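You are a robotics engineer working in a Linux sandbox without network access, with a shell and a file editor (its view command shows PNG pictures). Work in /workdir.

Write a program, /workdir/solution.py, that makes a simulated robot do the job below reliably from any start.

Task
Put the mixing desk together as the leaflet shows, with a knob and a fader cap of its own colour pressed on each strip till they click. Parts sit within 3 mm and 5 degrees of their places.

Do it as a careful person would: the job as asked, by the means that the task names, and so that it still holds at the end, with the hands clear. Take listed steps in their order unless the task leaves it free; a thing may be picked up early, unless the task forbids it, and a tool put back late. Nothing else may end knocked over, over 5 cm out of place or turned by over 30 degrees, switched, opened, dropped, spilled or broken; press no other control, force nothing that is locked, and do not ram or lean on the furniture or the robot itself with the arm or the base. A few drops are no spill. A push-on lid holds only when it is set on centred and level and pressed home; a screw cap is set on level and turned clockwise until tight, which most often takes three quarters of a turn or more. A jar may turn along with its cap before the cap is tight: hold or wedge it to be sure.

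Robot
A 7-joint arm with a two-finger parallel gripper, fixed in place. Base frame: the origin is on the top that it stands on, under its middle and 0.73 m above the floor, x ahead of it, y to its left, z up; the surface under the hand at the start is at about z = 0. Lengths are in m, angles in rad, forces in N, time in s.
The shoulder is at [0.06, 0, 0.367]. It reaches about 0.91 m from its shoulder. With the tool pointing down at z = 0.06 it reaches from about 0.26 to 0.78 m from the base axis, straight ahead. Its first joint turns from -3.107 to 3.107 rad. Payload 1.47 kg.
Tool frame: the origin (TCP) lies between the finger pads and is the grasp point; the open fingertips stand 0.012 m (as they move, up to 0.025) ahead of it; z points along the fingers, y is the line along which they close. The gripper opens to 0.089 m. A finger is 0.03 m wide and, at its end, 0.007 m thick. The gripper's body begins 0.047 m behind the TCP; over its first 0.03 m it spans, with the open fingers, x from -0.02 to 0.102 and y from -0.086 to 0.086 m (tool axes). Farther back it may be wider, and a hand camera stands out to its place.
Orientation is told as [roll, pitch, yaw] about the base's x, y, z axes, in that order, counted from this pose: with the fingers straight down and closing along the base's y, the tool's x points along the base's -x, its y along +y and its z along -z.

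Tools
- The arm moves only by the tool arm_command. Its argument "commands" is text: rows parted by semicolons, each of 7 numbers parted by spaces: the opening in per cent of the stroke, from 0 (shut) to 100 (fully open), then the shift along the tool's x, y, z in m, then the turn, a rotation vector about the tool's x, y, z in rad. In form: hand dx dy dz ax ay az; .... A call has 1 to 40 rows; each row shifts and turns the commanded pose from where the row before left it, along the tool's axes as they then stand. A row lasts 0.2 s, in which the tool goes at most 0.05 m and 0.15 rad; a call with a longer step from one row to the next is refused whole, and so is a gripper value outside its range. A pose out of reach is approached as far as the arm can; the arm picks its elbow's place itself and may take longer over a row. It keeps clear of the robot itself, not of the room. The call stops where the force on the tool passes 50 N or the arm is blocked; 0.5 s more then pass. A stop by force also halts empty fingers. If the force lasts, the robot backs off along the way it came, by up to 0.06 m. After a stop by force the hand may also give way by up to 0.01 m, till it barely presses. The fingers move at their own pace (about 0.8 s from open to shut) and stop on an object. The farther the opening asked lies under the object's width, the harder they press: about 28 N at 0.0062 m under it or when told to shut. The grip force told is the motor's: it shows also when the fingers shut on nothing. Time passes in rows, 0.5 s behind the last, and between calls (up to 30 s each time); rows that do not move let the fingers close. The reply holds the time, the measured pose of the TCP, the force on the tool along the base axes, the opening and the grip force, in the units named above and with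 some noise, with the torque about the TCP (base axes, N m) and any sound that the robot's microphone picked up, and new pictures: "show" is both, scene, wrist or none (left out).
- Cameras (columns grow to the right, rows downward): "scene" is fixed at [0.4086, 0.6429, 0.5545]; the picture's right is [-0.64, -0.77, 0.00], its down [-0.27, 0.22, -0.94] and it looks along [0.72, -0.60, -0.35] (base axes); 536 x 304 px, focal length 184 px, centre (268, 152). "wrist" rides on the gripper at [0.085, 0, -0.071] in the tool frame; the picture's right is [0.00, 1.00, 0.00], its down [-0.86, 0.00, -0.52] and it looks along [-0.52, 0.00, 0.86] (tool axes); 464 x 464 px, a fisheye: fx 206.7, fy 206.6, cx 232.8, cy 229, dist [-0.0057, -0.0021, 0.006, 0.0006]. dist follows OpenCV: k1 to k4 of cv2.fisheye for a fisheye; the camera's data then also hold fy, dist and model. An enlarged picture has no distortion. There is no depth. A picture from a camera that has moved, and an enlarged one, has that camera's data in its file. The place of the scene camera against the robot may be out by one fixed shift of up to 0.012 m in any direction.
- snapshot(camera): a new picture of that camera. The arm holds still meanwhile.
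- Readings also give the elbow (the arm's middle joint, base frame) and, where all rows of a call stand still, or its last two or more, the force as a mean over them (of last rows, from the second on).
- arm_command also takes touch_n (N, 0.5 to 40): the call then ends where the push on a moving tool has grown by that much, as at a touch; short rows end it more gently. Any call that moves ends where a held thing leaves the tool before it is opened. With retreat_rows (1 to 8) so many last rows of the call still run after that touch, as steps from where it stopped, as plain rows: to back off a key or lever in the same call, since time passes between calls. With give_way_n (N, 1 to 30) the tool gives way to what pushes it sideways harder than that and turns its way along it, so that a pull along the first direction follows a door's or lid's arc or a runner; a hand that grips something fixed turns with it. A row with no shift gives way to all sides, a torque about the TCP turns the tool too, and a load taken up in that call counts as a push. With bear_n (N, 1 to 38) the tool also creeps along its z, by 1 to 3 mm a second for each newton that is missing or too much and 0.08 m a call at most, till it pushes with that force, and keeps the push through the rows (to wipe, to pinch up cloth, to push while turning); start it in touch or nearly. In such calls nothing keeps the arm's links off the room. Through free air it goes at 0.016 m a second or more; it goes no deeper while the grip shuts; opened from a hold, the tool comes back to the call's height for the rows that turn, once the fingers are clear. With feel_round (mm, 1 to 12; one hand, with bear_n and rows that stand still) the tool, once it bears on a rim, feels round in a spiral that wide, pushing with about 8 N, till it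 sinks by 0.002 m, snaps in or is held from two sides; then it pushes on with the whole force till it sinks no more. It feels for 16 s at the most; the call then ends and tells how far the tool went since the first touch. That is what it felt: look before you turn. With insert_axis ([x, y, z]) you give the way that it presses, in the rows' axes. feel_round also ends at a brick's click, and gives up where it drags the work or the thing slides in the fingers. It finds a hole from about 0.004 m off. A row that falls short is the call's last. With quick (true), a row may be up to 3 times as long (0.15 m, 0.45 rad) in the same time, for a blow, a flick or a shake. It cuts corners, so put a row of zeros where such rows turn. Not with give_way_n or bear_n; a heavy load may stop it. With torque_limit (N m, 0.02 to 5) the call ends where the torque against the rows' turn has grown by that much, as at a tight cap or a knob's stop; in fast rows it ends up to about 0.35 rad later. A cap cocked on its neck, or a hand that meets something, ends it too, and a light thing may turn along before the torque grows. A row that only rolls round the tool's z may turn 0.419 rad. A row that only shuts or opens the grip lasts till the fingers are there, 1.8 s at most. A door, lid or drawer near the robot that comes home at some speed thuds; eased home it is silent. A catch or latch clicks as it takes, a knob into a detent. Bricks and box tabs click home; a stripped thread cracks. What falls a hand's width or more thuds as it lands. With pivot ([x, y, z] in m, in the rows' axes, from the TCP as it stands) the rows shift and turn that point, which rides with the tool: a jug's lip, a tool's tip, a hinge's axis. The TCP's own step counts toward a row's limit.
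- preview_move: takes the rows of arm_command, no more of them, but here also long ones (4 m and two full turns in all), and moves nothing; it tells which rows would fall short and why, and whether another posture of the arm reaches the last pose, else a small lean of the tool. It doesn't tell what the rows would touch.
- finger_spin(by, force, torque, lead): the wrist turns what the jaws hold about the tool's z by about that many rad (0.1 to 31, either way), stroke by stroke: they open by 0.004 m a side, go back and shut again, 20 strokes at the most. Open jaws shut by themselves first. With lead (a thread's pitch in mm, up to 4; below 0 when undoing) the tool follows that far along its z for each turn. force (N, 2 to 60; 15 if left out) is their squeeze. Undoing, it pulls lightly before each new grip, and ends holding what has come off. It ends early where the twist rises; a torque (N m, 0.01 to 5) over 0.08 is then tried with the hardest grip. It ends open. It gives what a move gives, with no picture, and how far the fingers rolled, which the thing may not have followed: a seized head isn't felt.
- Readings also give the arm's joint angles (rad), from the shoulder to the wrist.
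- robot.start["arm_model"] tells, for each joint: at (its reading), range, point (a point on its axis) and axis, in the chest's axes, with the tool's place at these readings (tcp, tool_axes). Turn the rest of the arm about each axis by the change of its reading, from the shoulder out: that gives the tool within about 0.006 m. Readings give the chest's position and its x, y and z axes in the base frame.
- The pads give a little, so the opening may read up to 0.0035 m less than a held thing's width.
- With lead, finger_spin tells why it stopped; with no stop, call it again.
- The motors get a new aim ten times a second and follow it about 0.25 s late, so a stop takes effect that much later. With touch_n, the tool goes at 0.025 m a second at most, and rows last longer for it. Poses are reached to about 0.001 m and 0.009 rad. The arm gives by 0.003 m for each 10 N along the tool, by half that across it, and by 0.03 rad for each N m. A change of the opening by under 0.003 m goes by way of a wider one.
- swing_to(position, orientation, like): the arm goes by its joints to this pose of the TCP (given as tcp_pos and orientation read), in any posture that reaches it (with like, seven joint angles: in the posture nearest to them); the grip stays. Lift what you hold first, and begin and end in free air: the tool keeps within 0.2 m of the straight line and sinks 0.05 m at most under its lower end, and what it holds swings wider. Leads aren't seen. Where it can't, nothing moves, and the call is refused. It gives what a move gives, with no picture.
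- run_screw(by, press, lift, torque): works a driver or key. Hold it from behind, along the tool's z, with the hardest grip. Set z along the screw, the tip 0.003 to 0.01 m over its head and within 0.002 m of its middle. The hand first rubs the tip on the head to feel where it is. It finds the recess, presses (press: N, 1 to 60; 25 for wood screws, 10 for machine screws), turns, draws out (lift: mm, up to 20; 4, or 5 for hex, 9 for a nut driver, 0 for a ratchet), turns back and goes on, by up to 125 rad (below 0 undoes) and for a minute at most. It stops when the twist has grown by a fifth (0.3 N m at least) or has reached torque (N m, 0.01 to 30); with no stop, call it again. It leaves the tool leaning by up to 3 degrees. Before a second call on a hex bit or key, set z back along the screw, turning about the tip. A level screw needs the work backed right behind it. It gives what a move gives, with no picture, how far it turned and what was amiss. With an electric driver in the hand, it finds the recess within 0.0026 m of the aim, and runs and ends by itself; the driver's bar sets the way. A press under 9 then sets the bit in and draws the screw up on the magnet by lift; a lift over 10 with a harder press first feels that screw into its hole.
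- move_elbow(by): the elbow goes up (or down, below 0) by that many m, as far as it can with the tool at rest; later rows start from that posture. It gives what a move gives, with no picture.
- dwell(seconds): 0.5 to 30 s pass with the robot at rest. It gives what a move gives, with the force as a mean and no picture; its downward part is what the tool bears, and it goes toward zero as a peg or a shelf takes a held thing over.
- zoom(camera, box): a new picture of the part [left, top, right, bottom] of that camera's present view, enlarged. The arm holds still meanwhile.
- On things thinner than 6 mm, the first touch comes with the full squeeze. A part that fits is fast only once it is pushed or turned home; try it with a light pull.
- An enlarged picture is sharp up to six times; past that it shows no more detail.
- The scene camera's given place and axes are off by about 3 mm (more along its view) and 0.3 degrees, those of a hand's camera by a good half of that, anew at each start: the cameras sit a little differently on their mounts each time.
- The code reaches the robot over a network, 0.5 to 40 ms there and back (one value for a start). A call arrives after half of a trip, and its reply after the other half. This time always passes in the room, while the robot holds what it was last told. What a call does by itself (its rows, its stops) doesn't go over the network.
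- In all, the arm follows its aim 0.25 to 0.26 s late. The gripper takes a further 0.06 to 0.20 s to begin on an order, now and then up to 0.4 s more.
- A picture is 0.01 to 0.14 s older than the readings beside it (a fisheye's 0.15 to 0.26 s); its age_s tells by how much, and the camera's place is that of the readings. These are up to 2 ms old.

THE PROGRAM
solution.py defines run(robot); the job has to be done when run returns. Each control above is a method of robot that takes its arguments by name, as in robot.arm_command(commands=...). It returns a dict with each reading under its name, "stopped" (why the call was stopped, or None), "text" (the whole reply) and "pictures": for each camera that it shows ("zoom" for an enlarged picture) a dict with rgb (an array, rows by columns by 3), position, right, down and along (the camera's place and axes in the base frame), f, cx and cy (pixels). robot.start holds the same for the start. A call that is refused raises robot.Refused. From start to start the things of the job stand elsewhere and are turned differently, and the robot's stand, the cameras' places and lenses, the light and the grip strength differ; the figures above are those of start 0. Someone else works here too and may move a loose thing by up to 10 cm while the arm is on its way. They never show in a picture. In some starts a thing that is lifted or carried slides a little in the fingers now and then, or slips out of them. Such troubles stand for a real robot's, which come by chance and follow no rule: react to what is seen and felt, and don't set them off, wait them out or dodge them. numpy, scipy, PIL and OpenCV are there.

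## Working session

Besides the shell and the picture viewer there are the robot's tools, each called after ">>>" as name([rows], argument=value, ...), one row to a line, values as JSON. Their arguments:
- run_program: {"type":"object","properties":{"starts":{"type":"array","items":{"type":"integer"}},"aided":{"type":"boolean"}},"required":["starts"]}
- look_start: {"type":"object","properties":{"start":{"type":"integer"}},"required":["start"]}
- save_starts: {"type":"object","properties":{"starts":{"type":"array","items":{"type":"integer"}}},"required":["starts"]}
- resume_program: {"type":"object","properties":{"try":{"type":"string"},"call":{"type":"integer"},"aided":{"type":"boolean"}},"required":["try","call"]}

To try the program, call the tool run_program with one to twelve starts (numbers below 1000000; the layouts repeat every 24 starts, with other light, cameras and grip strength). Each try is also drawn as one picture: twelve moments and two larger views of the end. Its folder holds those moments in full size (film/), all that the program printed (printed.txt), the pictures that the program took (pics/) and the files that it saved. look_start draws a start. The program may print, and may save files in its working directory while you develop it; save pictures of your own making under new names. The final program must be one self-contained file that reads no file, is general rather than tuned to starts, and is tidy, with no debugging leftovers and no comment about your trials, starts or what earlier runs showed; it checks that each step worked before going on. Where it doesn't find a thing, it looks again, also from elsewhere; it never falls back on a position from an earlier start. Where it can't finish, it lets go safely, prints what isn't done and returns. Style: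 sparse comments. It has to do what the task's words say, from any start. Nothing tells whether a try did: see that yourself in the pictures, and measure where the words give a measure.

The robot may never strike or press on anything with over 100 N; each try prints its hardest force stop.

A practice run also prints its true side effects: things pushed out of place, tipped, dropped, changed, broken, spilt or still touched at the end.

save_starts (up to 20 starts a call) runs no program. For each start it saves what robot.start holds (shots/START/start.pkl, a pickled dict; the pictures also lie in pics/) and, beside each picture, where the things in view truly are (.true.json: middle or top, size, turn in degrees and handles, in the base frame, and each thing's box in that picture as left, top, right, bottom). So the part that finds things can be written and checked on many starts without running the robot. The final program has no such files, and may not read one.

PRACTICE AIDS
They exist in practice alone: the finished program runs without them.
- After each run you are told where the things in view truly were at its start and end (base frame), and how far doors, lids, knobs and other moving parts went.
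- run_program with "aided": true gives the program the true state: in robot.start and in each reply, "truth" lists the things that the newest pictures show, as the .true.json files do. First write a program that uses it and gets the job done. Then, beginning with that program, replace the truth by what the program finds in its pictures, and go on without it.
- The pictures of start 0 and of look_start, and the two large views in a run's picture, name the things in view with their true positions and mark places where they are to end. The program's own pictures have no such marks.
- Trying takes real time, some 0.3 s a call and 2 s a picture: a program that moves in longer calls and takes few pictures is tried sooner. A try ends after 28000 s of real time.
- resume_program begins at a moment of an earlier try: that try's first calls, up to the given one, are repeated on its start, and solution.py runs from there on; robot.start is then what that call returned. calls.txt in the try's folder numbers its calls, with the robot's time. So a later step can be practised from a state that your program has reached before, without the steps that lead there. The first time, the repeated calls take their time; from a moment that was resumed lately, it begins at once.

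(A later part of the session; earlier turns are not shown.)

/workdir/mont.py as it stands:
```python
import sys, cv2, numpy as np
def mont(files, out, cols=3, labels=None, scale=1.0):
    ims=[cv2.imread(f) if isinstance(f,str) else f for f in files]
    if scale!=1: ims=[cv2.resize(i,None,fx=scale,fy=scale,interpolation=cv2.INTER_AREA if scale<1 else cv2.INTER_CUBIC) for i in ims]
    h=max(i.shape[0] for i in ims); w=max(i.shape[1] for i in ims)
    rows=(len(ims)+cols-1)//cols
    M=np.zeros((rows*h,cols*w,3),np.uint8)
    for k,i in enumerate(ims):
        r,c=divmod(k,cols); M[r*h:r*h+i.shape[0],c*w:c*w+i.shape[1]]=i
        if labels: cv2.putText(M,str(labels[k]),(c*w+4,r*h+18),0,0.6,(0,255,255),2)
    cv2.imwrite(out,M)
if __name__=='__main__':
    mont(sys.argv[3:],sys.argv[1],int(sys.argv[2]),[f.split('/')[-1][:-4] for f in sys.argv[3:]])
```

View /workdir/v/a.png

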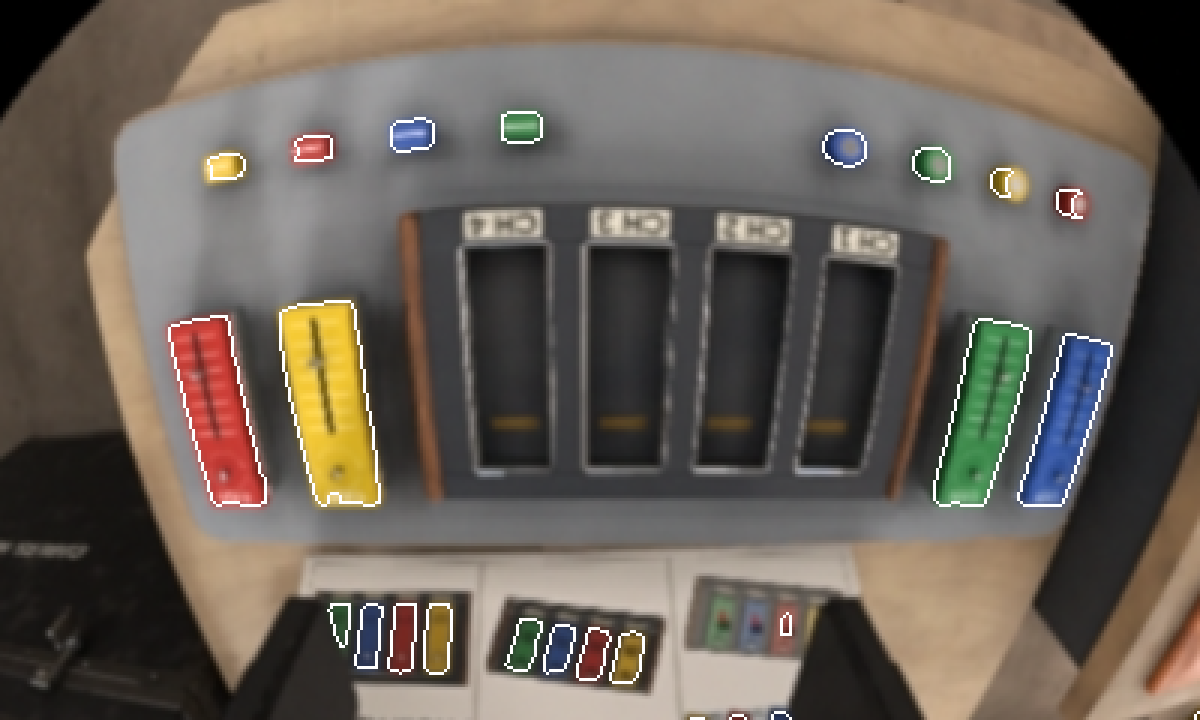

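```bash
cd /workdir; ls; cat mk.sh; wc -l src/*; cat src/a_model.py
```

```text
__pycache__
ba.py
col.py
dev.py
e1.py
e2.py
e3.py
e4.py
e5.py
e6.py
e7.py
e8.py
lib0.py
lst.py
lst2.py
mk.sh
mont.py
off.py
pics
runs
shots
solution.py
src
start0
t1.py
t2.py
t3.py
t4.py
t5.py
v
#!/bin/bash
# mk.sh job-file [final]
cd /workdir
if [ "$2" = final ]; then cat src/a_model.py src/b_vision.py src/c_arm.py $1 > solution.py
else cat src/a_model.py src/b_vision.py src/c_arm.py $1 src/z_dev.py > solution.py; fi
python3 -m py_compile solution.py
  138 src/a_model.py
  273 src/b_vision.py
   98 src/c_arm.py
  210 src/d_job.py
   36 src/z_dev.py
  755 total
"""Assemble the mixing desk as its leaflet shows: strips, then knobs, then fader caps."""
from collections import namedtuple
from itertools import product

import cv2
import numpy as np
from scipy.ndimage import map_coordinates
from scipy.optimize import least_squares
from scipy.spatial.transform import Rotation

MM = 1e-3
DEG = np.pi / 180
BOARD = 11 * MM
STROKE = 89 * MM
# Heights of the TCP for surveys and for empty travel, and of the foot of a carried part.
LOOKOUT, HIGH, CLEAR = 0.30, 0.18, 0.085
# Hue, its tolerance and the least saturation of each colour.
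COLOURS = {'red': (359, 13, 0.45), 'yellow': (48, 10, 0.5),
           'green': (132, 35, 0.25), 'blue': (221, 22, 0.3)}


class Trouble(Exception):
    """A step did not work."""


# ---------------------------------------------------------------- poses (4 x 4)

def pose(at=(0, 0, 0), turn=(0, 0, 0)):
    T = np.eye(4)
    T[:3, :3] = Rotation.from_rotvec(turn).as_matrix()
    T[:3, 3] = at
    return T


def shift(x=0.0, y=0.0, z=0.0):
    return pose((x, y, z))


def flat(at, yaw=0.0):
    return pose(at, (0, 0, yaw))


def turned(T, degrees):
    return T @ pose(turn=(0, 0, degrees * DEG))


def at_height(T, z):
    return shift(z=z - T[2, 3]) @ T


def apply(T, points):
    return np.asarray(points) @ T[:3, :3].T + T[:3, 3]


def rotvec(T):
    return Rotation.from_matrix(T[:3, :3]).as_rotvec()


def heading(T):
    return np.arctan2(T[1, 0], T[0, 0])


def tilt(T):
    return np.arccos(np.clip(T[2, 2], -1, 1))


def wrap(angle, period=2 * np.pi):
    return (angle + period / 2) % period - period / 2


def gap(A, B):
    return np.linalg.norm(A[:3, 3] - B[:3, 3])


inv = np.linalg.inv
DOWN = pose(turn=(np.pi, 0, 0))


# ---------------------------------------------------------------- the kit
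# A part's origin is the middle of its printed top, and its x points to the desk's front.
# A mark is a row of point, normal, channel and half width. It lies on a line of that half
# width or, if that is zero, on an edge where the channel falls along the normal.

WHITE, BRIGHT, DARK, TINT = range(4)
Model = namedtuple('Model', 'name marks hull low high height width')


def spread(count):
    return (np.arange(count) + 1) * 2 / (count + 1) - 1


def outline_of(x, y, half_x, half_y, counts, channel, half=0.0, z=0.0):
    return [row for side in (-1, 1) for row in
            [(x + t * half_x, y + side * half_y, z, 0, side, 0, channel, half) for t in spread(counts[0])]
            + [(x + side * half_x, y + t * half_y, z, side, 0, 0, channel, half) for t in spread(counts[1])]]


def tick(x, y, half_length, count, half):
    return [(x, y + t * half_length, 0, 1, 0, 0, WHITE, half) for t in spread(count)]


def ring(x, radius, count, channel, half=0.0):
    return [(x + radius * np.cos(a), radius * np.sin(a), 0, -np.cos(a), -np.sin(a), 0, channel, half)
            for a in np.arange(count) * 2 * np.pi / count]


def block(half_x, half_y, top, bottom, bevel=0.0):
    corners = [(sx * (half_x - bevel * (k != 0)), sy * (half_y - bevel * (k != 1)),
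                z - sz * bevel * (k != 2))
               for sx, sy, (sz, z), k in product((-1, 1), (-1, 1), ((1, top), (-1, bottom)), range(3))]
    return sorted(set(corners))


def model(name, marks, hull, height, width):
    marks, hull = np.array(marks, float), np.array(hull, float) * MM
    marks[:, [0, 1, 2, 7]] *= MM
    low = np.append(hull.min(0)[:2], -height * MM)
    return Model(name, marks, hull, low, hull.max(0), height * MM, width * MM)


SLOTS = [-99, -33, 33, 99]
FRAME = model('frame',
              [row for y in SLOTS for row in outline_of(78.5, y, 7, 20, (4, 10), WHITE)
               + outline_of(-43.2, y, 3.5, 14, (2, 5), BRIGHT, z=-18.3)
               + outline_of(0, y, 67.65, 23.75, (12, 4), WHITE, half=0.8, z=-1.1)],
              block(88, 155, 3, -31), 31, 310)
STRIP = model('strip',
              [row for i in range(7) for y in (-9, 9) for row in tick(-10.1 + 10.92 * i, y, 6.7, 3, 0.45)]
              + outline_of(22.7, 0, 35.7, 2, (16, 2), DARK) + ring(-37.8, 14.62, 32, WHITE, 0.33),
              block(66, 22, 0, -12), 33, 44)
KNOB = model('knob', ring(0, 5.95, 40, TINT),
             [(10.7 * np.cos(a), 10.7 * np.sin(a), z)
              for a in np.arange(24) * np.pi / 12 for z in (-0.7, -18.6)], 18.6, 22)
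CAP = model('fader cap', tick(0, 0, 8, 20, 0.72), block(8, 11, -0.4, -18.5, 2), 18.5, 22)
PARTS = {part.name: part for part in (STRIP, KNOB, CAP)}
STRIP_SEAT = 14 * MM
POSTS = {'knob': -37.8 * MM, 'fader cap': 33.8 * MM}
POST_HEIGHT = 9 * MM
```

```bash
cd /workdir; cat src/b_vision.py
```

```text
# ---------------------------------------------------------------- pictures

class View:
    """A wrist picture with its camera, corrected by the measured mount error."""

    def __init__(self, picture, tcp, opening, mount, gains):
        self.picture, self.tcp, self.opening = picture, tcp, opening
        self.given = np.eye(4)
        self.given[:3] = np.column_stack([picture[k] for k in ('right', 'down', 'along', 'position')])
        self.remount(mount)
        self.focal = np.array([picture['f'], picture.get('fy', picture['f'])])
        self.centre = np.array([picture['cx'], picture['cy']])
        self.lens = picture['dist'] if picture.get('model') == 'fisheye' else None
        self.rgb = cv2.GaussianBlur((picture['rgb'] * gains).astype(np.float32), (0, 0), 0.7)
        self.light, self.white = self.rgb.max(2), self.rgb.min(2)
        self.hsv = cv2.cvtColor(self.rgb, cv2.COLOR_RGB2HSV)
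        around = cv2.blur(self.light, (15, 15)) + 5
        self.channels = {WHITE: self.white / around, BRIGHT: self.light / around, DARK: -self.light / around,
                         TINT: (self.light - self.white) / (self.light + 0.15 * self.light.mean())}

    def remount(self, mount):
        axes = self.tcp[:3, :3]
        self.eye = self.given.copy()
        self.eye[:3, 3] += axes @ mount[:3]
        self.eye[:3, :3] = Rotation.from_rotvec(axes @ mount[3:]).as_matrix() @ self.given[:3, :3]

    def bend(self, angle):
        return angle * np.polyval([*self.lens[::-1], 1], angle ** 2)

    def project(self, points):
        q = (np.asarray(points) - self.eye[:3, 3]) @ self.eye[:3, :3]
        if self.lens is None:
            scale = 1 / np.maximum(q[..., 2], 1e-3)
        else:
            radius = np.maximum(np.hypot(q[..., 0], q[..., 1]), 1e-9)
            scale = self.bend(np.minimum(np.arctan2(radius, q[..., 2]), 1.5)) / radius
        return self.centre + self.focal * q[..., :2] * scale[..., None]

    def rays(self, pixels):
        xy = (np.asarray(pixels) - self.centre) / self.focal
        radius = np.maximum(np.linalg.norm(xy, axis=-1, keepdims=True), 1e-9)
        angle = np.arctan(radius) if self.lens is None else 2 * radius - self.bend(radius)
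        return np.concatenate([xy / radius * np.sin(angle), np.cos(angle)], -1) @ self.eye[:3, :3].T

    def on_plane(self, pixels, z):
        rays = self.rays(pixels)
        return self.eye[:3, 3] + rays * ((self.eye[2, 3] - z) / np.maximum(-rays[..., 2:], 0.05))

    def meets(self, points, T, low, high):
        """Whether the box in frame T stands between the camera and each point."""
        eye = apply(inv(T), self.eye[:3, 3])
        way = apply(inv(T), points) - eye + 1e-12
        a, b = (np.asarray(low) - eye) / way, (np.asarray(high) - eye) / way
        near, far = np.minimum(a, b).max(-1), np.maximum(a, b).min(-1)
        return (near < far) & (near < 1) & (far > 0)

    def sees(self, points, covers=()):
        uv = self.project(points)
        size = np.array(self.light.shape[::-1])
        seen = ((uv > 3) & (uv < size - 4)).all(-1)
        if self.lens is not None:
            seen &= np.linalg.norm(uv - self.centre, axis=-1) < size[0] / 2 - 8
        half, tip = self.opening / 2, finger_lead(self.opening) + 2 * MM
        boxes = [(self.tcp, (-0.03, -0.09, -0.2), (0.03, 0.09, -0.044)),
                 (self.tcp, (-0.017, half, -0.06), (0.017, half + 0.014, tip)),
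                 (self.tcp, (-0.017, -half - 0.014, -0.06), (0.017, -half, tip)),
                 (self.tcp, (-0.022, half + 0.005, -0.06), (0.022, 0.09, tip - 0.035)),
                 (self.tcp, (-0.022, -0.09, -0.06), (0.022, -half - 0.005, tip - 0.035))]
        boxes += [(T, part.low - MM, part.high + MM) for part, T in covers]
        for box in boxes:
            seen &= ~self.meets(points, *box)
        return seen

    def sample(self, image, uv):
        return map_coordinates(image, [uv[..., 1], uv[..., 0]], order=1, mode='nearest')

    def mask(self, colour):
        hue, spread, least = COLOURS[colour]
        h, s, v = cv2.split(self.hsv)
        return ((abs(wrap(h - hue, 360)) < spread) & (s > least) & (s * v > 7)).astype(np.uint8)

    def blobs(self, colour, least=6):
        """Outlines of the patches of a colour."""
        mask = cv2.morphologyEx(self.mask(colour), cv2.MORPH_CLOSE, np.ones((3, 3), np.uint8))
        outlines, _ = cv2.findContours(mask, cv2.RETR_EXTERNAL, cv2.CHAIN_APPROX_NONE)
        return [c[:, 0].astype(np.float32) for c in outlines if cv2.contourArea(c) >= least]

    def footprint(self, outline, z):
        """Pose (x along the longer side) and size of the level rectangle around an outline."""
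        middle, size, angle = cv2.minAreaRect(self.on_plane(outline, z)[:, :2].astype(np.float32))
        return flat((*middle, z), (angle + 90 * (size[1] > size[0])) * DEG), np.sort(size)[::-1]


def finger_lead(opening):
    """How far the fingertips stand ahead of the TCP."""
    return np.interp(opening / MM, [0, 22, 34, 45, 55, 70, 89], [25, 25.2, 24.6, 23.5, 22, 18.4, 12.3]) * MM


def outline_marks(view, part, T):
    """Marks along the part's silhouette as this view sees it."""
    uv = view.project(apply(T, part.hull)).astype(np.float32)
    loop = part.hull[cv2.convexHull(uv, returnPoints=False)[:, 0]]
    eye = apply(inv(T), view.eye[:3, 3])
    rows = []
    for a, b in zip(loop, np.roll(loop, -1, 0)):
        normal = np.cross(b - a, a - eye)
        normal *= np.sign(normal @ (a - loop.mean(0))) / (np.linalg.norm(normal) + 1e-12)
        count = int(np.ceil(np.linalg.norm(b - a) / (2 * MM)))
        rows += [(*(a + (b - a) * (i + 0.5) / count), *normal, TINT, 0) for i in range(count)]
    return np.array(rows)


Edges = namedtuple('Edges', 'points pixels normals valid')


def find_edges(view, part, T, reach, outline=False, covers=()):
    """Search across each visible mark for the edge that it makes in the picture."""
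    facing = apply(inv(T), view.eye[:3, 3])
    marks = part.marks if facing[2] > 0.2 * np.linalg.norm(facing) else part.marks[:0]
    if outline:
        marks = np.vstack([marks, outline_marks(view, part, T)])
    marks = marks[view.sees(apply(T, marks[:, :3]), covers)]
    points, out = marks[:, :3], marks[:, 3:6]
    uv = view.project(apply(T, points))
    across = view.project(apply(T, points + 0.1 * MM * out)) - uv
    along = view.project(apply(T, points + 0.1 * MM * np.cross(out, (0, 0, 1)))) - uv
    normals = along[:, ::-1] * (1, -1)
    normals[out[:, 2] != 0] = across[out[:, 2] != 0]
    normals /= np.linalg.norm(normals, axis=1, keepdims=True) + 1e-12
    stretch = (normals * across).sum(1, keepdims=True)
    normals *= np.sign(stretch)
    span = np.maximum(abs(stretch) * reach / (0.1 * MM), 1.5)
    steps = np.arange(-np.ceil(span.max(initial=1)) - 1.5, np.ceil(span.max(initial=1)) + 2, 0.5)
    lines = uv[:, None] + steps[:, None] * normals[:, None]
    is_line = marks[:, 7:] > 0
    flank = (normals * is_line * np.maximum(abs(stretch) * marks[:, 7:] / (0.1 * MM), 1.2))[:, None]
    profile = np.zeros(lines.shape[:2])
    for kind, image in view.channels.items():
        own = marks[:, 6] == kind
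        profile[own] = view.sample(image, (lines + flank)[own]) \
            - is_line[own] * view.sample(image, (lines - flank)[own])
    fall, steps = profile[:, :-4] - profile[:, 4:], steps[2:-2]
    peak = (fall[:, 1:-1] >= fall[:, :-2]) & (fall[:, 1:-1] > fall[:, 2:]) & (abs(steps[1:-1]) <= span)
    merit = np.where(peak, fall[:, 1:-1], 0) * (1 - 0.6 * np.minimum((steps[1:-1] / span) ** 2, 1))
    best = merit.argmax(1) + 1
    a, b, c = (fall[np.arange(len(best)), best + k] for k in (-1, 0, 1))
    offset = steps[best] + np.clip(0.25 * (a - c) / np.minimum(a - 2 * b + c, -1e-9), -0.25, 0.25)
    return Edges(points, uv + offset[:, None] * normals, normals, merit.max(1) > 0.03)


def misfit(view, edges, T):
    return ((view.project(apply(T, edges.points)) - edges.pixels) * edges.normals).sum(1)


# How far a pose may stray from its guess along and about its own axes.
UNITS = np.array([MM] * 3 + [DEG] * 3)
LEVEL = UNITS * (10, 10, 0.2, 0.1, 0.1, 10)
FREE = UNITS * (10, 10, 10, 10, 10, 10)
SLID = UNITS * (0.2, 0.1, 2, 0.02, 0.02, 0.02)
SHIFTED = UNITS * (5, 0.1, 0.02, 0.02, 0.02, 0.02)
Fit = namedtuple('Fit', 'pose score merit')


def fit(views, part, guess, slack, reach=3 * MM, outline=False, covers=()):
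    """Refine a pose on the edges in the views; the score is the share of marks that agree."""
    slack = slack * (1, 1, 1, 1, 1, 1e-3 if part is KNOB else 1)
    step = np.zeros(6)

    def errors(delta):
        T = guess @ pose(delta[:3], delta[3:])
        return np.concatenate([misfit(view, found, T) for view, found in zip(views, edges)])

    per_pixel = np.mean([gap(view.eye, guess) / view.focal[0] for view in views])
    for span in np.geomspace(reach, 0.5 * MM, 5):
        edges = [find_edges(view, part, guess @ pose(step[:3], step[3:]), span, outline, covers)
                 for view in views]
        valid = np.concatenate([found.valid for found in edges])
        if valid.sum() < 12:
            return Fit(guess, 0.0, 0.0)
        for _ in range(3):
            error = errors(step)
            slope = np.column_stack([errors(step + d) - error for d in np.eye(6) * 1e-5]) / 1e-5
            weight = valid / (1 + (error / max(0.3 * span / per_pixel, 0.5)) ** 2)
            normal = slope.T @ (slope * weight[:, None]) + np.diag(slack ** -2.0)
            step -= np.linalg.solve(normal, slope.T @ (weight * error) + step / slack ** 2)
    agree = valid & (abs(errors(step)) < max(0.4 * MM / per_pixel, 1.0))
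    return Fit(guess @ pose(step[:3], step[3:]), agree.mean(), agree.sum() - 0.5 * (~agree).sum())


def best_fit(views, part, guesses, slack, good=0.85, **options):
    """The first good fit from these guesses, or else the best."""
    best = Fit(guesses[0], 0.0, 0.0)
    for guess in guesses:
        best = max(best, fit(views, part, guess, slack, **options), key=lambda result: result.score)
        if best.score > good:
            break
    return best


def around(*poses):
    return [T @ shift(x * MM, y * MM) for x, y in ((0, 0), (3, 0), (-3, 0), (0, 3), (0, -3)) for T in poses]


def calibrate(views, frame):
    """The camera's mount error that lets all these views agree on one pose of the frame."""
    edges = [find_edges(view, FRAME, best_fit([view], FRAME, around(frame), LEVEL * (1, 1, 10, 3, 3, 1)).pose,
                        0.7 * MM) for view in views]

    def errors(x):
        T = frame @ flat((x[6], x[7], 0), x[8])
        for view in views:
            view.remount(x[:6])
        return np.concatenate([misfit(view, found, T)[found.valid] for view, found in zip(views, edges)]
                              + [x[:6] / (UNITS * (1, 1, 1, 0.1, 0.1, 0.1))])

    return least_squares(errors, np.zeros(9), loss='soft_l1', f_scale=0.5, x_scale=1e-3).x[:6]


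def spot_frame(view, cell=2 * MM):
    """Coarse pose of the frame, from its row of white labels on a dark body."""
    z = BOARD + FRAME.height
    x, y = np.meshgrid(*[np.arange(-0.6, 0.6, cell)] * 2)
    grid = np.stack([x + view.eye[0, 3], y + view.eye[1, 3], np.full_like(x, z)], -1)
    shade = np.log(view.white + 8)
    plan = view.sample(shade, view.project(grid))
    bright = cv2.GaussianBlur(plan, (0, 0), 3 * MM / cell) - cv2.GaussianBlur(plan, (0, 0), 12 * MM / cell)
    labels = []
    for level in (0.1, 0.2, 0.3):
        _, _, stats, middles = cv2.connectedComponentsWithStats((bright > level).astype(np.uint8))
        fitting = (stats[:, 4] * cell ** 2 > 150 * MM ** 2) & (stats[:, 2:4].max(1) * cell < 55 * MM)
        labels += list(middles[fitting] * cell + grid[0, 0, :2])

    def shades(T, xs, ys, height=0.0):
        points = np.array([[(a, b + at, height) for a in xs for b in ys] for at in SLOTS]) * MM
        return view.sample(shade, view.project(apply(T, points))).mean(1)

    best = (0.25, None)
    for a, b in product(labels, labels):
        if abs(np.hypot(*(b - a)) - 132 * MM) > 8 * MM:
            continue
        T = flat((*(a + b) / 2, z), np.arctan2(a[0] - b[0], b[1] - a[1])) @ shift(-78.5 * MM, 33 * MM)
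        white = shades(T, (75, 78.5, 82), np.arange(-18, 19, 4)).min()
        dark = max(shades(T, xs, ys).max()
                   for xs, ys in product(((75, 78.5, 82), np.arange(-70, 70, 10)), ((-33, -32), (32, 33))))
        best = max(best, (white - dark, T), key=lambda r: r[0])
    return best[1]


def leaflet_rows(view):
    """Rows of four strips as the leaflet draws them: (colours from left to right, pixels)."""
    bars = {}
    for colour in COLOURS:
        shapes = [(c.mean(0), cv2.contourArea(cv2.convexHull(c)), c) for c in view.blobs(colour, 15)]
        bars[colour] = sorted(shapes, key=lambda s: -s[1])[:10]
    rows = []
    for group in product(*bars.values()):
        areas = [s[1] for s in group]
        if max(areas) > 3 * min(areas):
            continue
        middles = np.array([s[0] for s in group])
        rays = view.rays(middles)
        left = np.cross((0, 0, 1), rays.mean(0))
        order = np.argsort(-rays @ left)
        hops = np.diff(middles[order], axis=0)
        pitch = np.linalg.norm(hops.mean(0))
        if pitch < 4 or np.linalg.norm(hops - hops.mean(0), axis=1).max() > 0.3 * pitch:
            continue
        across = hops.mean(0)[::-1] * (1, -1) / pitch
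        if min(np.ptp(s[2] @ across) for s in group) > 1.0 * pitch and min(areas) > 0.4 * pitch ** 2:
            rows.append(([list(COLOURS)[i] for i in order], np.vstack([s[2] for s in group])))
    return rows
```

```bash
cd /workdir; cat src/c_arm.py; cat src/z_dev.py; cat off.py
```

```text
# ---------------------------------------------------------------- the arm

class Arm:
    """Moves between poses of the TCP and takes pictures with the wrist camera."""

    def __init__(self, robot):
        self.robot, self.width, self.sounds = robot, STROKE, ''
        self.mount, self.gains = np.zeros(6), np.ones(3)
        self.read(robot.start)
        self.first = self.view(robot.start['pictures']['wrist'])
        links = robot.start['arm_model']
        shoulder, elbow, wrist, tcp = np.array([*links['point'][1:6:2], links['tcp']])
        self.shoulder = shoulder + robot.start['chest position']
        self.span = np.linalg.norm(elbow - shoulder) + np.linalg.norm(wrist - elbow)
        self.hand_length = (tcp - wrist) @ links['axis'][6]
        self.hand_offset = np.linalg.norm(np.cross(tcp - wrist, links['axis'][6]))

    def read(self, reply):
        self.tcp = pose(reply['tcp_pos'])
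        self.tcp[:3, :3] = Rotation.from_euler('xyz', reply['orientation']).as_matrix() * (-1, 1, -1)
        self.opening, self.stopped = reply['opening'], reply['stopped']
        self.sounds += f" {reply.get('heard') or ''}"

    def reaches(self, T):
        x, y, z = apply(inv(T), self.shoulder)
        return np.hypot(np.hypot(x, y) - self.hand_offset, z + self.hand_length) < self.span - 8 * MM

    def send(self, rows, **options):
        hand = np.clip(100 * self.width / STROKE, 0, 100)
        text = '; '.join(' '.join(f'{v:.5f}' for v in (hand, *row)) for row in rows)
        self.read(self.robot.arm_command(commands=text, **options))

    def move(self, goal, step=0.04, rest=2, **options):
        """One straight call towards the goal; tells whether it got there."""
        way, turn = goal[:3, 3] - self.tcp[:3, 3], rotvec(inv(self.tcp) @ goal)
        count = int(max(np.linalg.norm(way) / step, np.linalg.norm(turn) / 0.12)) + 1
        axes = [(self.tcp @ pose(turn=turn * i / count))[:3, :3] for i in range(count)]
        rows = [(*(way @ A / count), *(turn / count)) for A in axes]
        self.send((rows + [(0,) * 6] * rest)[:40], **options)
        return not self.stopped and gap(self.tcp, goal) < 5 * MM \
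            and np.linalg.norm(rotvec(inv(self.tcp) @ goal)) < 2 * DEG

    def go(self, goal, **options):
        """A move through free air."""
        for _ in range(3):
            if self.move(goal, **options):
                return
            if self.stopped:
                break
        raise Trouble(f'a move fell short ({self.stopped or "out of reach"})')

    def feel(self, goal, force=4.0, step=4 * MM):
        """A slow move that ends at a touch; tells whether it got there."""
        return self.move(goal, max(step, gap(self.tcp, goal) / 35), rest=1, touch_n=force)

    def trim(self, goal, within=0.45 * MM):
        for _ in range(5):
            error = goal[:3, 3] - self.tcp[:3, 3]
            if np.hypot(*error[:2]) < within and abs(error[2]) < MM:
                return
            self.move(shift(*(-0.3 * error)) @ goal, rest=1)

    def travel(self, goal, **options):
        """Straight up to the goal's height if that is higher, then across."""
        if self.tcp[2, 3] < goal[2, 3] - 3 * MM:
            rise = at_height(self.tcp, goal[2, 3])
            self.go(rise if self.reaches(rise) else at_height(self.tcp, HIGH), rest=0, **options)
        self.go(goal, **options)

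    def swing(self, bearing):
        """Go high over the table with the elbow up and the camera looking back at the robot."""
        self.read(self.robot.swing_to(
            position=[0.55 * np.cos(bearing), 0.55 * np.sin(bearing), 0.36],
            orientation=[0, 0, np.pi], like=[bearing, 0.1, 0, 1.85, 0, 1.2, bearing]))

    def grip(self, width):
        self.width = width
        self.send([(0,) * 6])

    def holds(self):
        return self.width == 0 and self.opening > 5 * MM

    def view(self, picture):
        return View(picture, self.tcp, self.opening, self.mount, self.gains)

    def look(self):
        return self.view(self.robot.snapshot(camera='wrist')['pictures']['wrist'])

    def zoom(self, points):
        """An enlarged picture that holds these points."""
        uv = self.first.project(apply(self.first.tcp @ inv(self.tcp), points))
        size = min(self.first.light.shape)
        half = np.clip(np.ptp(uv, axis=0).max() / 2 + 4, size / 12, size / 3)
        middle = np.clip((uv.min(0) + uv.max(0)) / 2, half, size - 1 - half)
        box = [int(v) for v in (*(middle - half), *(middle + half))]
        return self.view(self.robot.zoom(camera='wrist', box=box)['pictures']['zoom'])


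# ---- development only
import pickle as _pk
np.set_printoptions(precision=2, suppress=True, linewidth=200)
def show(T): return np.r_[T[:3, 3] * 1e3, np.degrees(rotvec(T))]
class _Rec:
    def __init__(s, robot):
        s._r = robot; s.start = robot.start; s.Refused = robot.Refused; s.n = 0; s.last = robot.start; s.truth = {}
        _pk.dump(robot.start, open('r000.pkl', 'wb')); s._note(robot.start)
    def _note(s, d):
        for t in d.get('truth') or []: s.truth[t['name']] = t
    def __getattr__(s, name):
        def call(**kw):
            d = getattr(s._r, name)(**kw); s.n += 1; s._note(d)
            if 'tcp_pos' in d:
                s.last = d
                extra = {k: v for k, v in kw.items() if k != 'commands'}
                log('   #%d %s' % (s.n, name), np.array(d['tcp_pos']) * 1e3, np.degrees(d['orientation']), 'F', d['ft_force'], 'T', d['ft_torque'], 'op', d['opening'], extra or '', d['stopped'] or '', d.get('heard') or '')
            if d.get('pictures'):
                e = dict(d); e.update({k: s.last[k] for k in ('tcp_pos', 'orientation', 'opening')}); e['kw'] = kw
                _pk.dump(e, open('r%03d.pkl' % s.n, 'wb'))
                log('   #%d %s' % (s.n, name), kw)
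            return d
        return call
_f = open('log.txt', 'w')
def log(*a): print(*a, file=_f, flush=True)
def tru(colour, part):
    for k, t in REC.truth.items():
        if k.startswith(colour) and k.endswith(part.name): return t['centre'], t['yaw'], t['tilt']
    return (0, 0, 0), 0, 0
_run = run
def run(robot):
    global REC
    REC = _Rec(robot)
    _run(REC)
import pickle, time, sys, glob, os
exec(open('/workdir/src/a_model.py').read()+open('/workdir/src/b_vision.py').read())
from mont import mont
np.set_printoptions(precision=2,suppress=True,linewidth=200)
def tcp_of(d):
    T=np.eye(4); T[:3,:3]=Rotation.from_euler('xyz',d['orientation']).as_matrix()@np.diag([-1.,1,-1]); T[:3,3]=d['tcp_pos']; return T
def D(run,n): return pickle.load(open(f'/workdir/runs/{run}/r{n:03d}.pkl','rb'))
def raw(run,n):
    p=D(run,n)['pictures']; return (p.get('wrist') or p['zoom'])['rgb'][:,:,::-1].copy()
def V(run,n,mount=np.zeros(6),g=np.ones(3)):
    d=D(run,n); p=d['pictures']; return View(p.get('wrist') or p['zoom'],tcp_of(d),d['opening'],mount,np.array(g))
def show(T): return None if T is None else np.r_[T[:3,3]*1e3,np.degrees(rotvec(T))]
def pic(v,k=1): return cv2.resize(np.clip(v.rgb[:,:,::-1]*(90/v.light.mean()),0,255).astype(np.uint8),None,fx=k,fy=k,interpolation=cv2.INTER_CUBIC)
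def draw(v,part,T,outline=False,covers=(),k=1,im=None):
    im=pic(v,k) if im is None else im
    e=find_edges(v,part,T,0.5e-3,outline,covers); r=misfit(v,e,T)
    for u,ok in zip(v.project(apply(T,e.points)),e.valid&(abs(r)<1.5)): cv2.circle(im,tuple(((u+.5)*k-.5).round().astype(int)),1,(255,255,0) if ok else (255,0,255),-1)
    return im
```

```bash
cd /workdir; cat src/d_job.py; ls runs
```

```text
# ---------------------------------------------------------------- the job

LOOKOUT = 0.30
CLEAR = 0.085
GRIP_ABOVE = 12 * MM
LOOK_ABOVE = 45 * MM


def above(T, height):
    """The tool's pose over a part, with the camera at the part's front."""
    return flat(T[:3, 3] + (0, 0, height), heading(T)) @ DOWN


class Job:
    def __init__(self, robot):
        self.arm = Arm(robot)
        self.frame, self.order = None, []
        self.loose, self.placed = {}, {}

    def covers(self):
        return [(PARTS[name], T) for (name, _), T in self.placed.items()]

    def lookout(self, aside=0.0):
        self.arm.travel(above(self.frame @ shift(0.02, aside), LOOKOUT - self.frame[2, 3]), LOOKOUT)

    def balance(self, view):
        """Take the grey board in front of the frame as neutral."""
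        points = apply(self.frame, [(0.11, y, -FRAME.height) for y in np.arange(-0.3, 0.3, 0.01)])
        uv = view.project(points).astype(int).clip(0, len(view.rgb) - 1)
        grey = np.median(view.picture['rgb'][uv[:, 1], uv[:, 0]], 0) + 1.0
        self.arm.gains = grey.mean() / grey

    def find_frame(self):
        arm = self.arm
        arm.go(arm.at_height(max(arm.tcp[2, 3], 0.36)))
        bearing = 0.6 * np.arctan2(arm.tcp[1, 3], arm.tcp[0, 3])
        for turn in (0, -0.6, 0.6, -1.2, 1.2):
            arm.swing(bearing + turn)
            guess = spot_frame(arm.look())
            if guess is None:
                continue
            self.frame = guess
            self.lookout()
            view = arm.look()
            self.balance(view)
            self.frame, score = best_fit(arm.zoom(apply(guess, FRAME.hull)), FRAME, [guess], LEVEL,
                                         covers=self.covers())
            log('frame', show(self.frame), score)  #DEV
            if score > 0.5:
                return
        raise Trouble('the frame was not found')

    def read_leaflet(self):
        arm = self.arm
        for aside, pitch in product((0, -0.15, 0.15), (0, 0.45)):
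            arm.go(self.frame @ pose((0, aside, LOOKOUT - self.frame[2, 3]), (0, pitch, 0)) @ DOWN)
            view = arm.look()
            rows = leaflet_rows(view)
            if rows:
                pixels = np.vstack([row[1] for row in rows])
                rows += leaflet_rows(arm.zoom(view.eye[:3, 3] + 0.3 * view.rays(pixels)))
            orders = [row[0] for row in rows]
            log('leaflet', orders)  #DEV
            for order in orders:
                if orders.count(order) >= max(2, 0.7 * len(orders)):
                    self.order = order
                    return
        raise Trouble('the leaflet could not be read')

    def measure(self, view, part, guesses, slack=LEVEL):
        return best_fit(view, part, guesses, slack, outline=part is not STRIP)

    def identify(self, middle, size, angle):
        """Which part lies in this patch of colour, and its pose."""
        kinds = (STRIP,) if max(size) > 70 * MM else (KNOB, CAP)
        T = flat((*middle, BOARD + kinds[0].height), angle * DEG + (size[1] > size[0]) * np.pi / 2)
        view = self.arm.zoom(apply(T, kinds[0].hull * 1.2))
        best = (None, T, 0.5)
        for part in kinds:
            turns = {'strip': (0, 180), 'knob': (0,), 'fader cap': (0, 25, -25, 50, -50, 75, -75)}[part.name]
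            start = T if part is STRIP else flat(T[:3, 3], heading(self.frame))
            found = self.measure(view, part, [start @ flat((0, 0, 0), a * DEG) for a in turns])
            log('cand', part.name, show(T)[:2], show(found[0]), round(found[1], 2))  #DEV
            best = max(best, (part, *found), key=lambda r: r[2])
            if best[2] > 0.7:
                break
        return best[:2]

    def survey(self, colours):
        """Find the loose parts; a second lookout tells things on the board from pictures of them."""
        views = []
        for aside in (-0.06, 0.06):
            self.lookout(aside)
            views.append(self.arm.look())
        for colour in colours:
            first, second = (view.patches(colour) for view in views)
            for middle, size, angle in second:
                steady = any(np.hypot(*np.subtract(middle, other[0])) < 8 * MM for other in first)
                if not steady or not 15 * MM < max(size) < 170 * MM:
                    continue
                if any(np.hypot(*(T[:2, 3] - middle)) < 0.03 for T in self.placed.values()):
                    continue
                part, T = self.identify(middle, size, angle)
                if part:
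                    self.loose[part.name, colour] = T

    def find(self, part, colour):
        if (part.name, colour) not in self.loose:
            self.survey([colour])
        if (part.name, colour) not in self.loose:
            raise Trouble(f'the {colour} {part.name} was not found')
        return self.loose.pop((part.name, colour))

    def facing(self, part, T):
        """The same pose, turned by the part's symmetry towards the frame's front."""
        period = {'strip': 2 * np.pi, 'knob': 1e-3, 'fader cap': np.pi}[part.name]
        return flat(T[:3, 3], heading(self.frame) + wrap(heading(T) - heading(self.frame), period))

    def pick(self, part, colour):
        arm = self.arm
        T = self.facing(part, self.find(part, colour))
        arm.hand = (part.width + 20 * MM) / STROKE * 100
        arm.travel(above(T, GRIP_ABOVE + LOOK_ABOVE), 0.14)
        T, score = self.measure(arm.zoom(apply(T, part.hull * 1.2)), part, [T])
        log('close', show(T), score, tru(colour, part))  #DEV
        if score < 0.6:
            raise Trouble(f'the {colour} {part.name} has been moved')
        T = self.facing(part, T)
        grasp = above(T, GRIP_ABOVE)
        arm.go(shift(z=18 * MM) @ grasp)
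        arm.go(grasp, step=0.005, touch_n=5)
        arm.trim(grasp, 0.7 * MM)
        arm.grip(0)
        if abs(arm.opening - part.width) > 4 * MM:
            arm.grip(part.width + 20 * MM)
            raise Trouble(f'the grip missed the {colour} {part.name}')
        held = inv(arm.tcp) @ T
        log('held', show(DOWN @ held))  #DEV
        return held

    def aim(self, part, colour, held):
        """Measure the held part and its place in one picture; returns both."""
        arm = self.arm
        lane = SLOTS[self.order.index(colour)] * MM
        if part is STRIP:
            base, at = FRAME, self.frame
            offset = shift(0, lane, STRIP_SEAT)
            around = [(0.09, lane + y, 0) for y in (-0.03, 0.03)]
        else:
            base, at = STRIP, self.placed['strip', colour]
            offset = shift(POSTS[part.name], 0, part.height)
            around = [(POSTS[part.name] + x, y, 0) for x in (-0.02, 0.035) for y in (-0.02, 0.02)]
        view = arm.zoom(np.vstack([apply(arm.tcp @ held, part.hull), apply(at, around)]))
        T, score = best_fit(view, part, [arm.tcp @ held], GRIPPED if part is STRIP else STEADY)
        B, base_score = best_fit(view, base, [at], LEVEL, covers=[(part, T)] + (self.covers() if part is STRIP else []))
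        log('aim', show(inv(arm.tcp @ DOWN) @ T), round(score, 2), show(B), round(base_score, 2), tru(colour, part), 'inhand', np.array(tru(colour, part)[0]) * 1e3 - arm.tcp[:3, 3] * 1e3)  #DEV
        if score < 0.5 or base_score < 0.5:
            raise Trouble(f'the {colour} {part.name} or its place is not where it was')
        return inv(arm.tcp) @ T, B @ offset

    def put(self, part, colour, held):
        arm = self.arm
        lane = SLOTS[self.order.index(colour)] * MM
        if part is STRIP:
            place, depth = self.frame @ shift(0, lane, STRIP_SEAT), STRIP.height - STRIP_SEAT
        else:
            place, depth = self.placed['strip', colour] @ shift(POSTS[part.name], 0, part.height), POST_HEIGHT
        arm.travel(shift(z=depth + 10 * MM) @ place @ inv(held), CLEAR + part.height + GRIP_ABOVE, step=0.025)
        for height in (depth + 3 * MM, depth + 3 * MM):
            held, place = self.aim(part, colour, held)
            goal = place @ inv(held)
            arm.go(shift(z=height) @ goal)
            arm.trim(shift(z=height) @ goal)
        arm.sounds = ''
        arm.move(shift(z=depth - 4 * MM) @ goal, step=0.002, rest=0, touch_n=4)
        arm.move(shift(z=-5 * MM) @ goal, step=0.002, rest=0, touch_n=6 if part is STRIP else 10)
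        log('pressed', show(inv(goal) @ arm.tcp)[:3], arm.sounds)  #DEV
        arm.grip(part.width + (11 if part is STRIP else 18) * MM)
        arm.go(shift(z=LOOK_ABOVE) @ goal)
        view = arm.zoom(apply(place, part.hull * 1.2))
        T, score = best_fit(view, part, [place], LEVEL)
        log('placed', show(T), score, show(inv(place) @ T), arm.sounds, tru(colour, part))  #DEV
        self.placed[part.name, colour] = T

    def run(self):
        self.find_frame()
        self.read_leaflet()
        self.survey(self.order)
        for part, colour in product((STRIP, KNOB, CAP), self.order):
            log('=====', colour, part.name)  #DEV
            for attempt in range(3):
                try:
                    self.put(part, colour, self.pick(part, colour))
                    break
                except Trouble as trouble:
                    print(trouble)
                    log('TROUBLE', trouble)  #DEV
                    self.arm.look()
                    if self.arm.opening > 5 * MM and self.arm.hand == 0:
                        return
                    self.arm.grip(part.width + 20 * MM)
                    self.arm.look()
        self.lookout()
        self.arm.look()


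def run(robot):
    Job(robot).run()
002_start1
004_start0
005_start20
006_start20
007_start20
008_start20
009_start20
011_start1
011_start10
011_start11
011_start12
011_start16
011_start19
011_start2
011_start3
011_start5
011_start6
011_start7
011_start9
012_start1
013_start2
013_start3
013_start4
013_start5
013_start6
013_start9
014_start9
```

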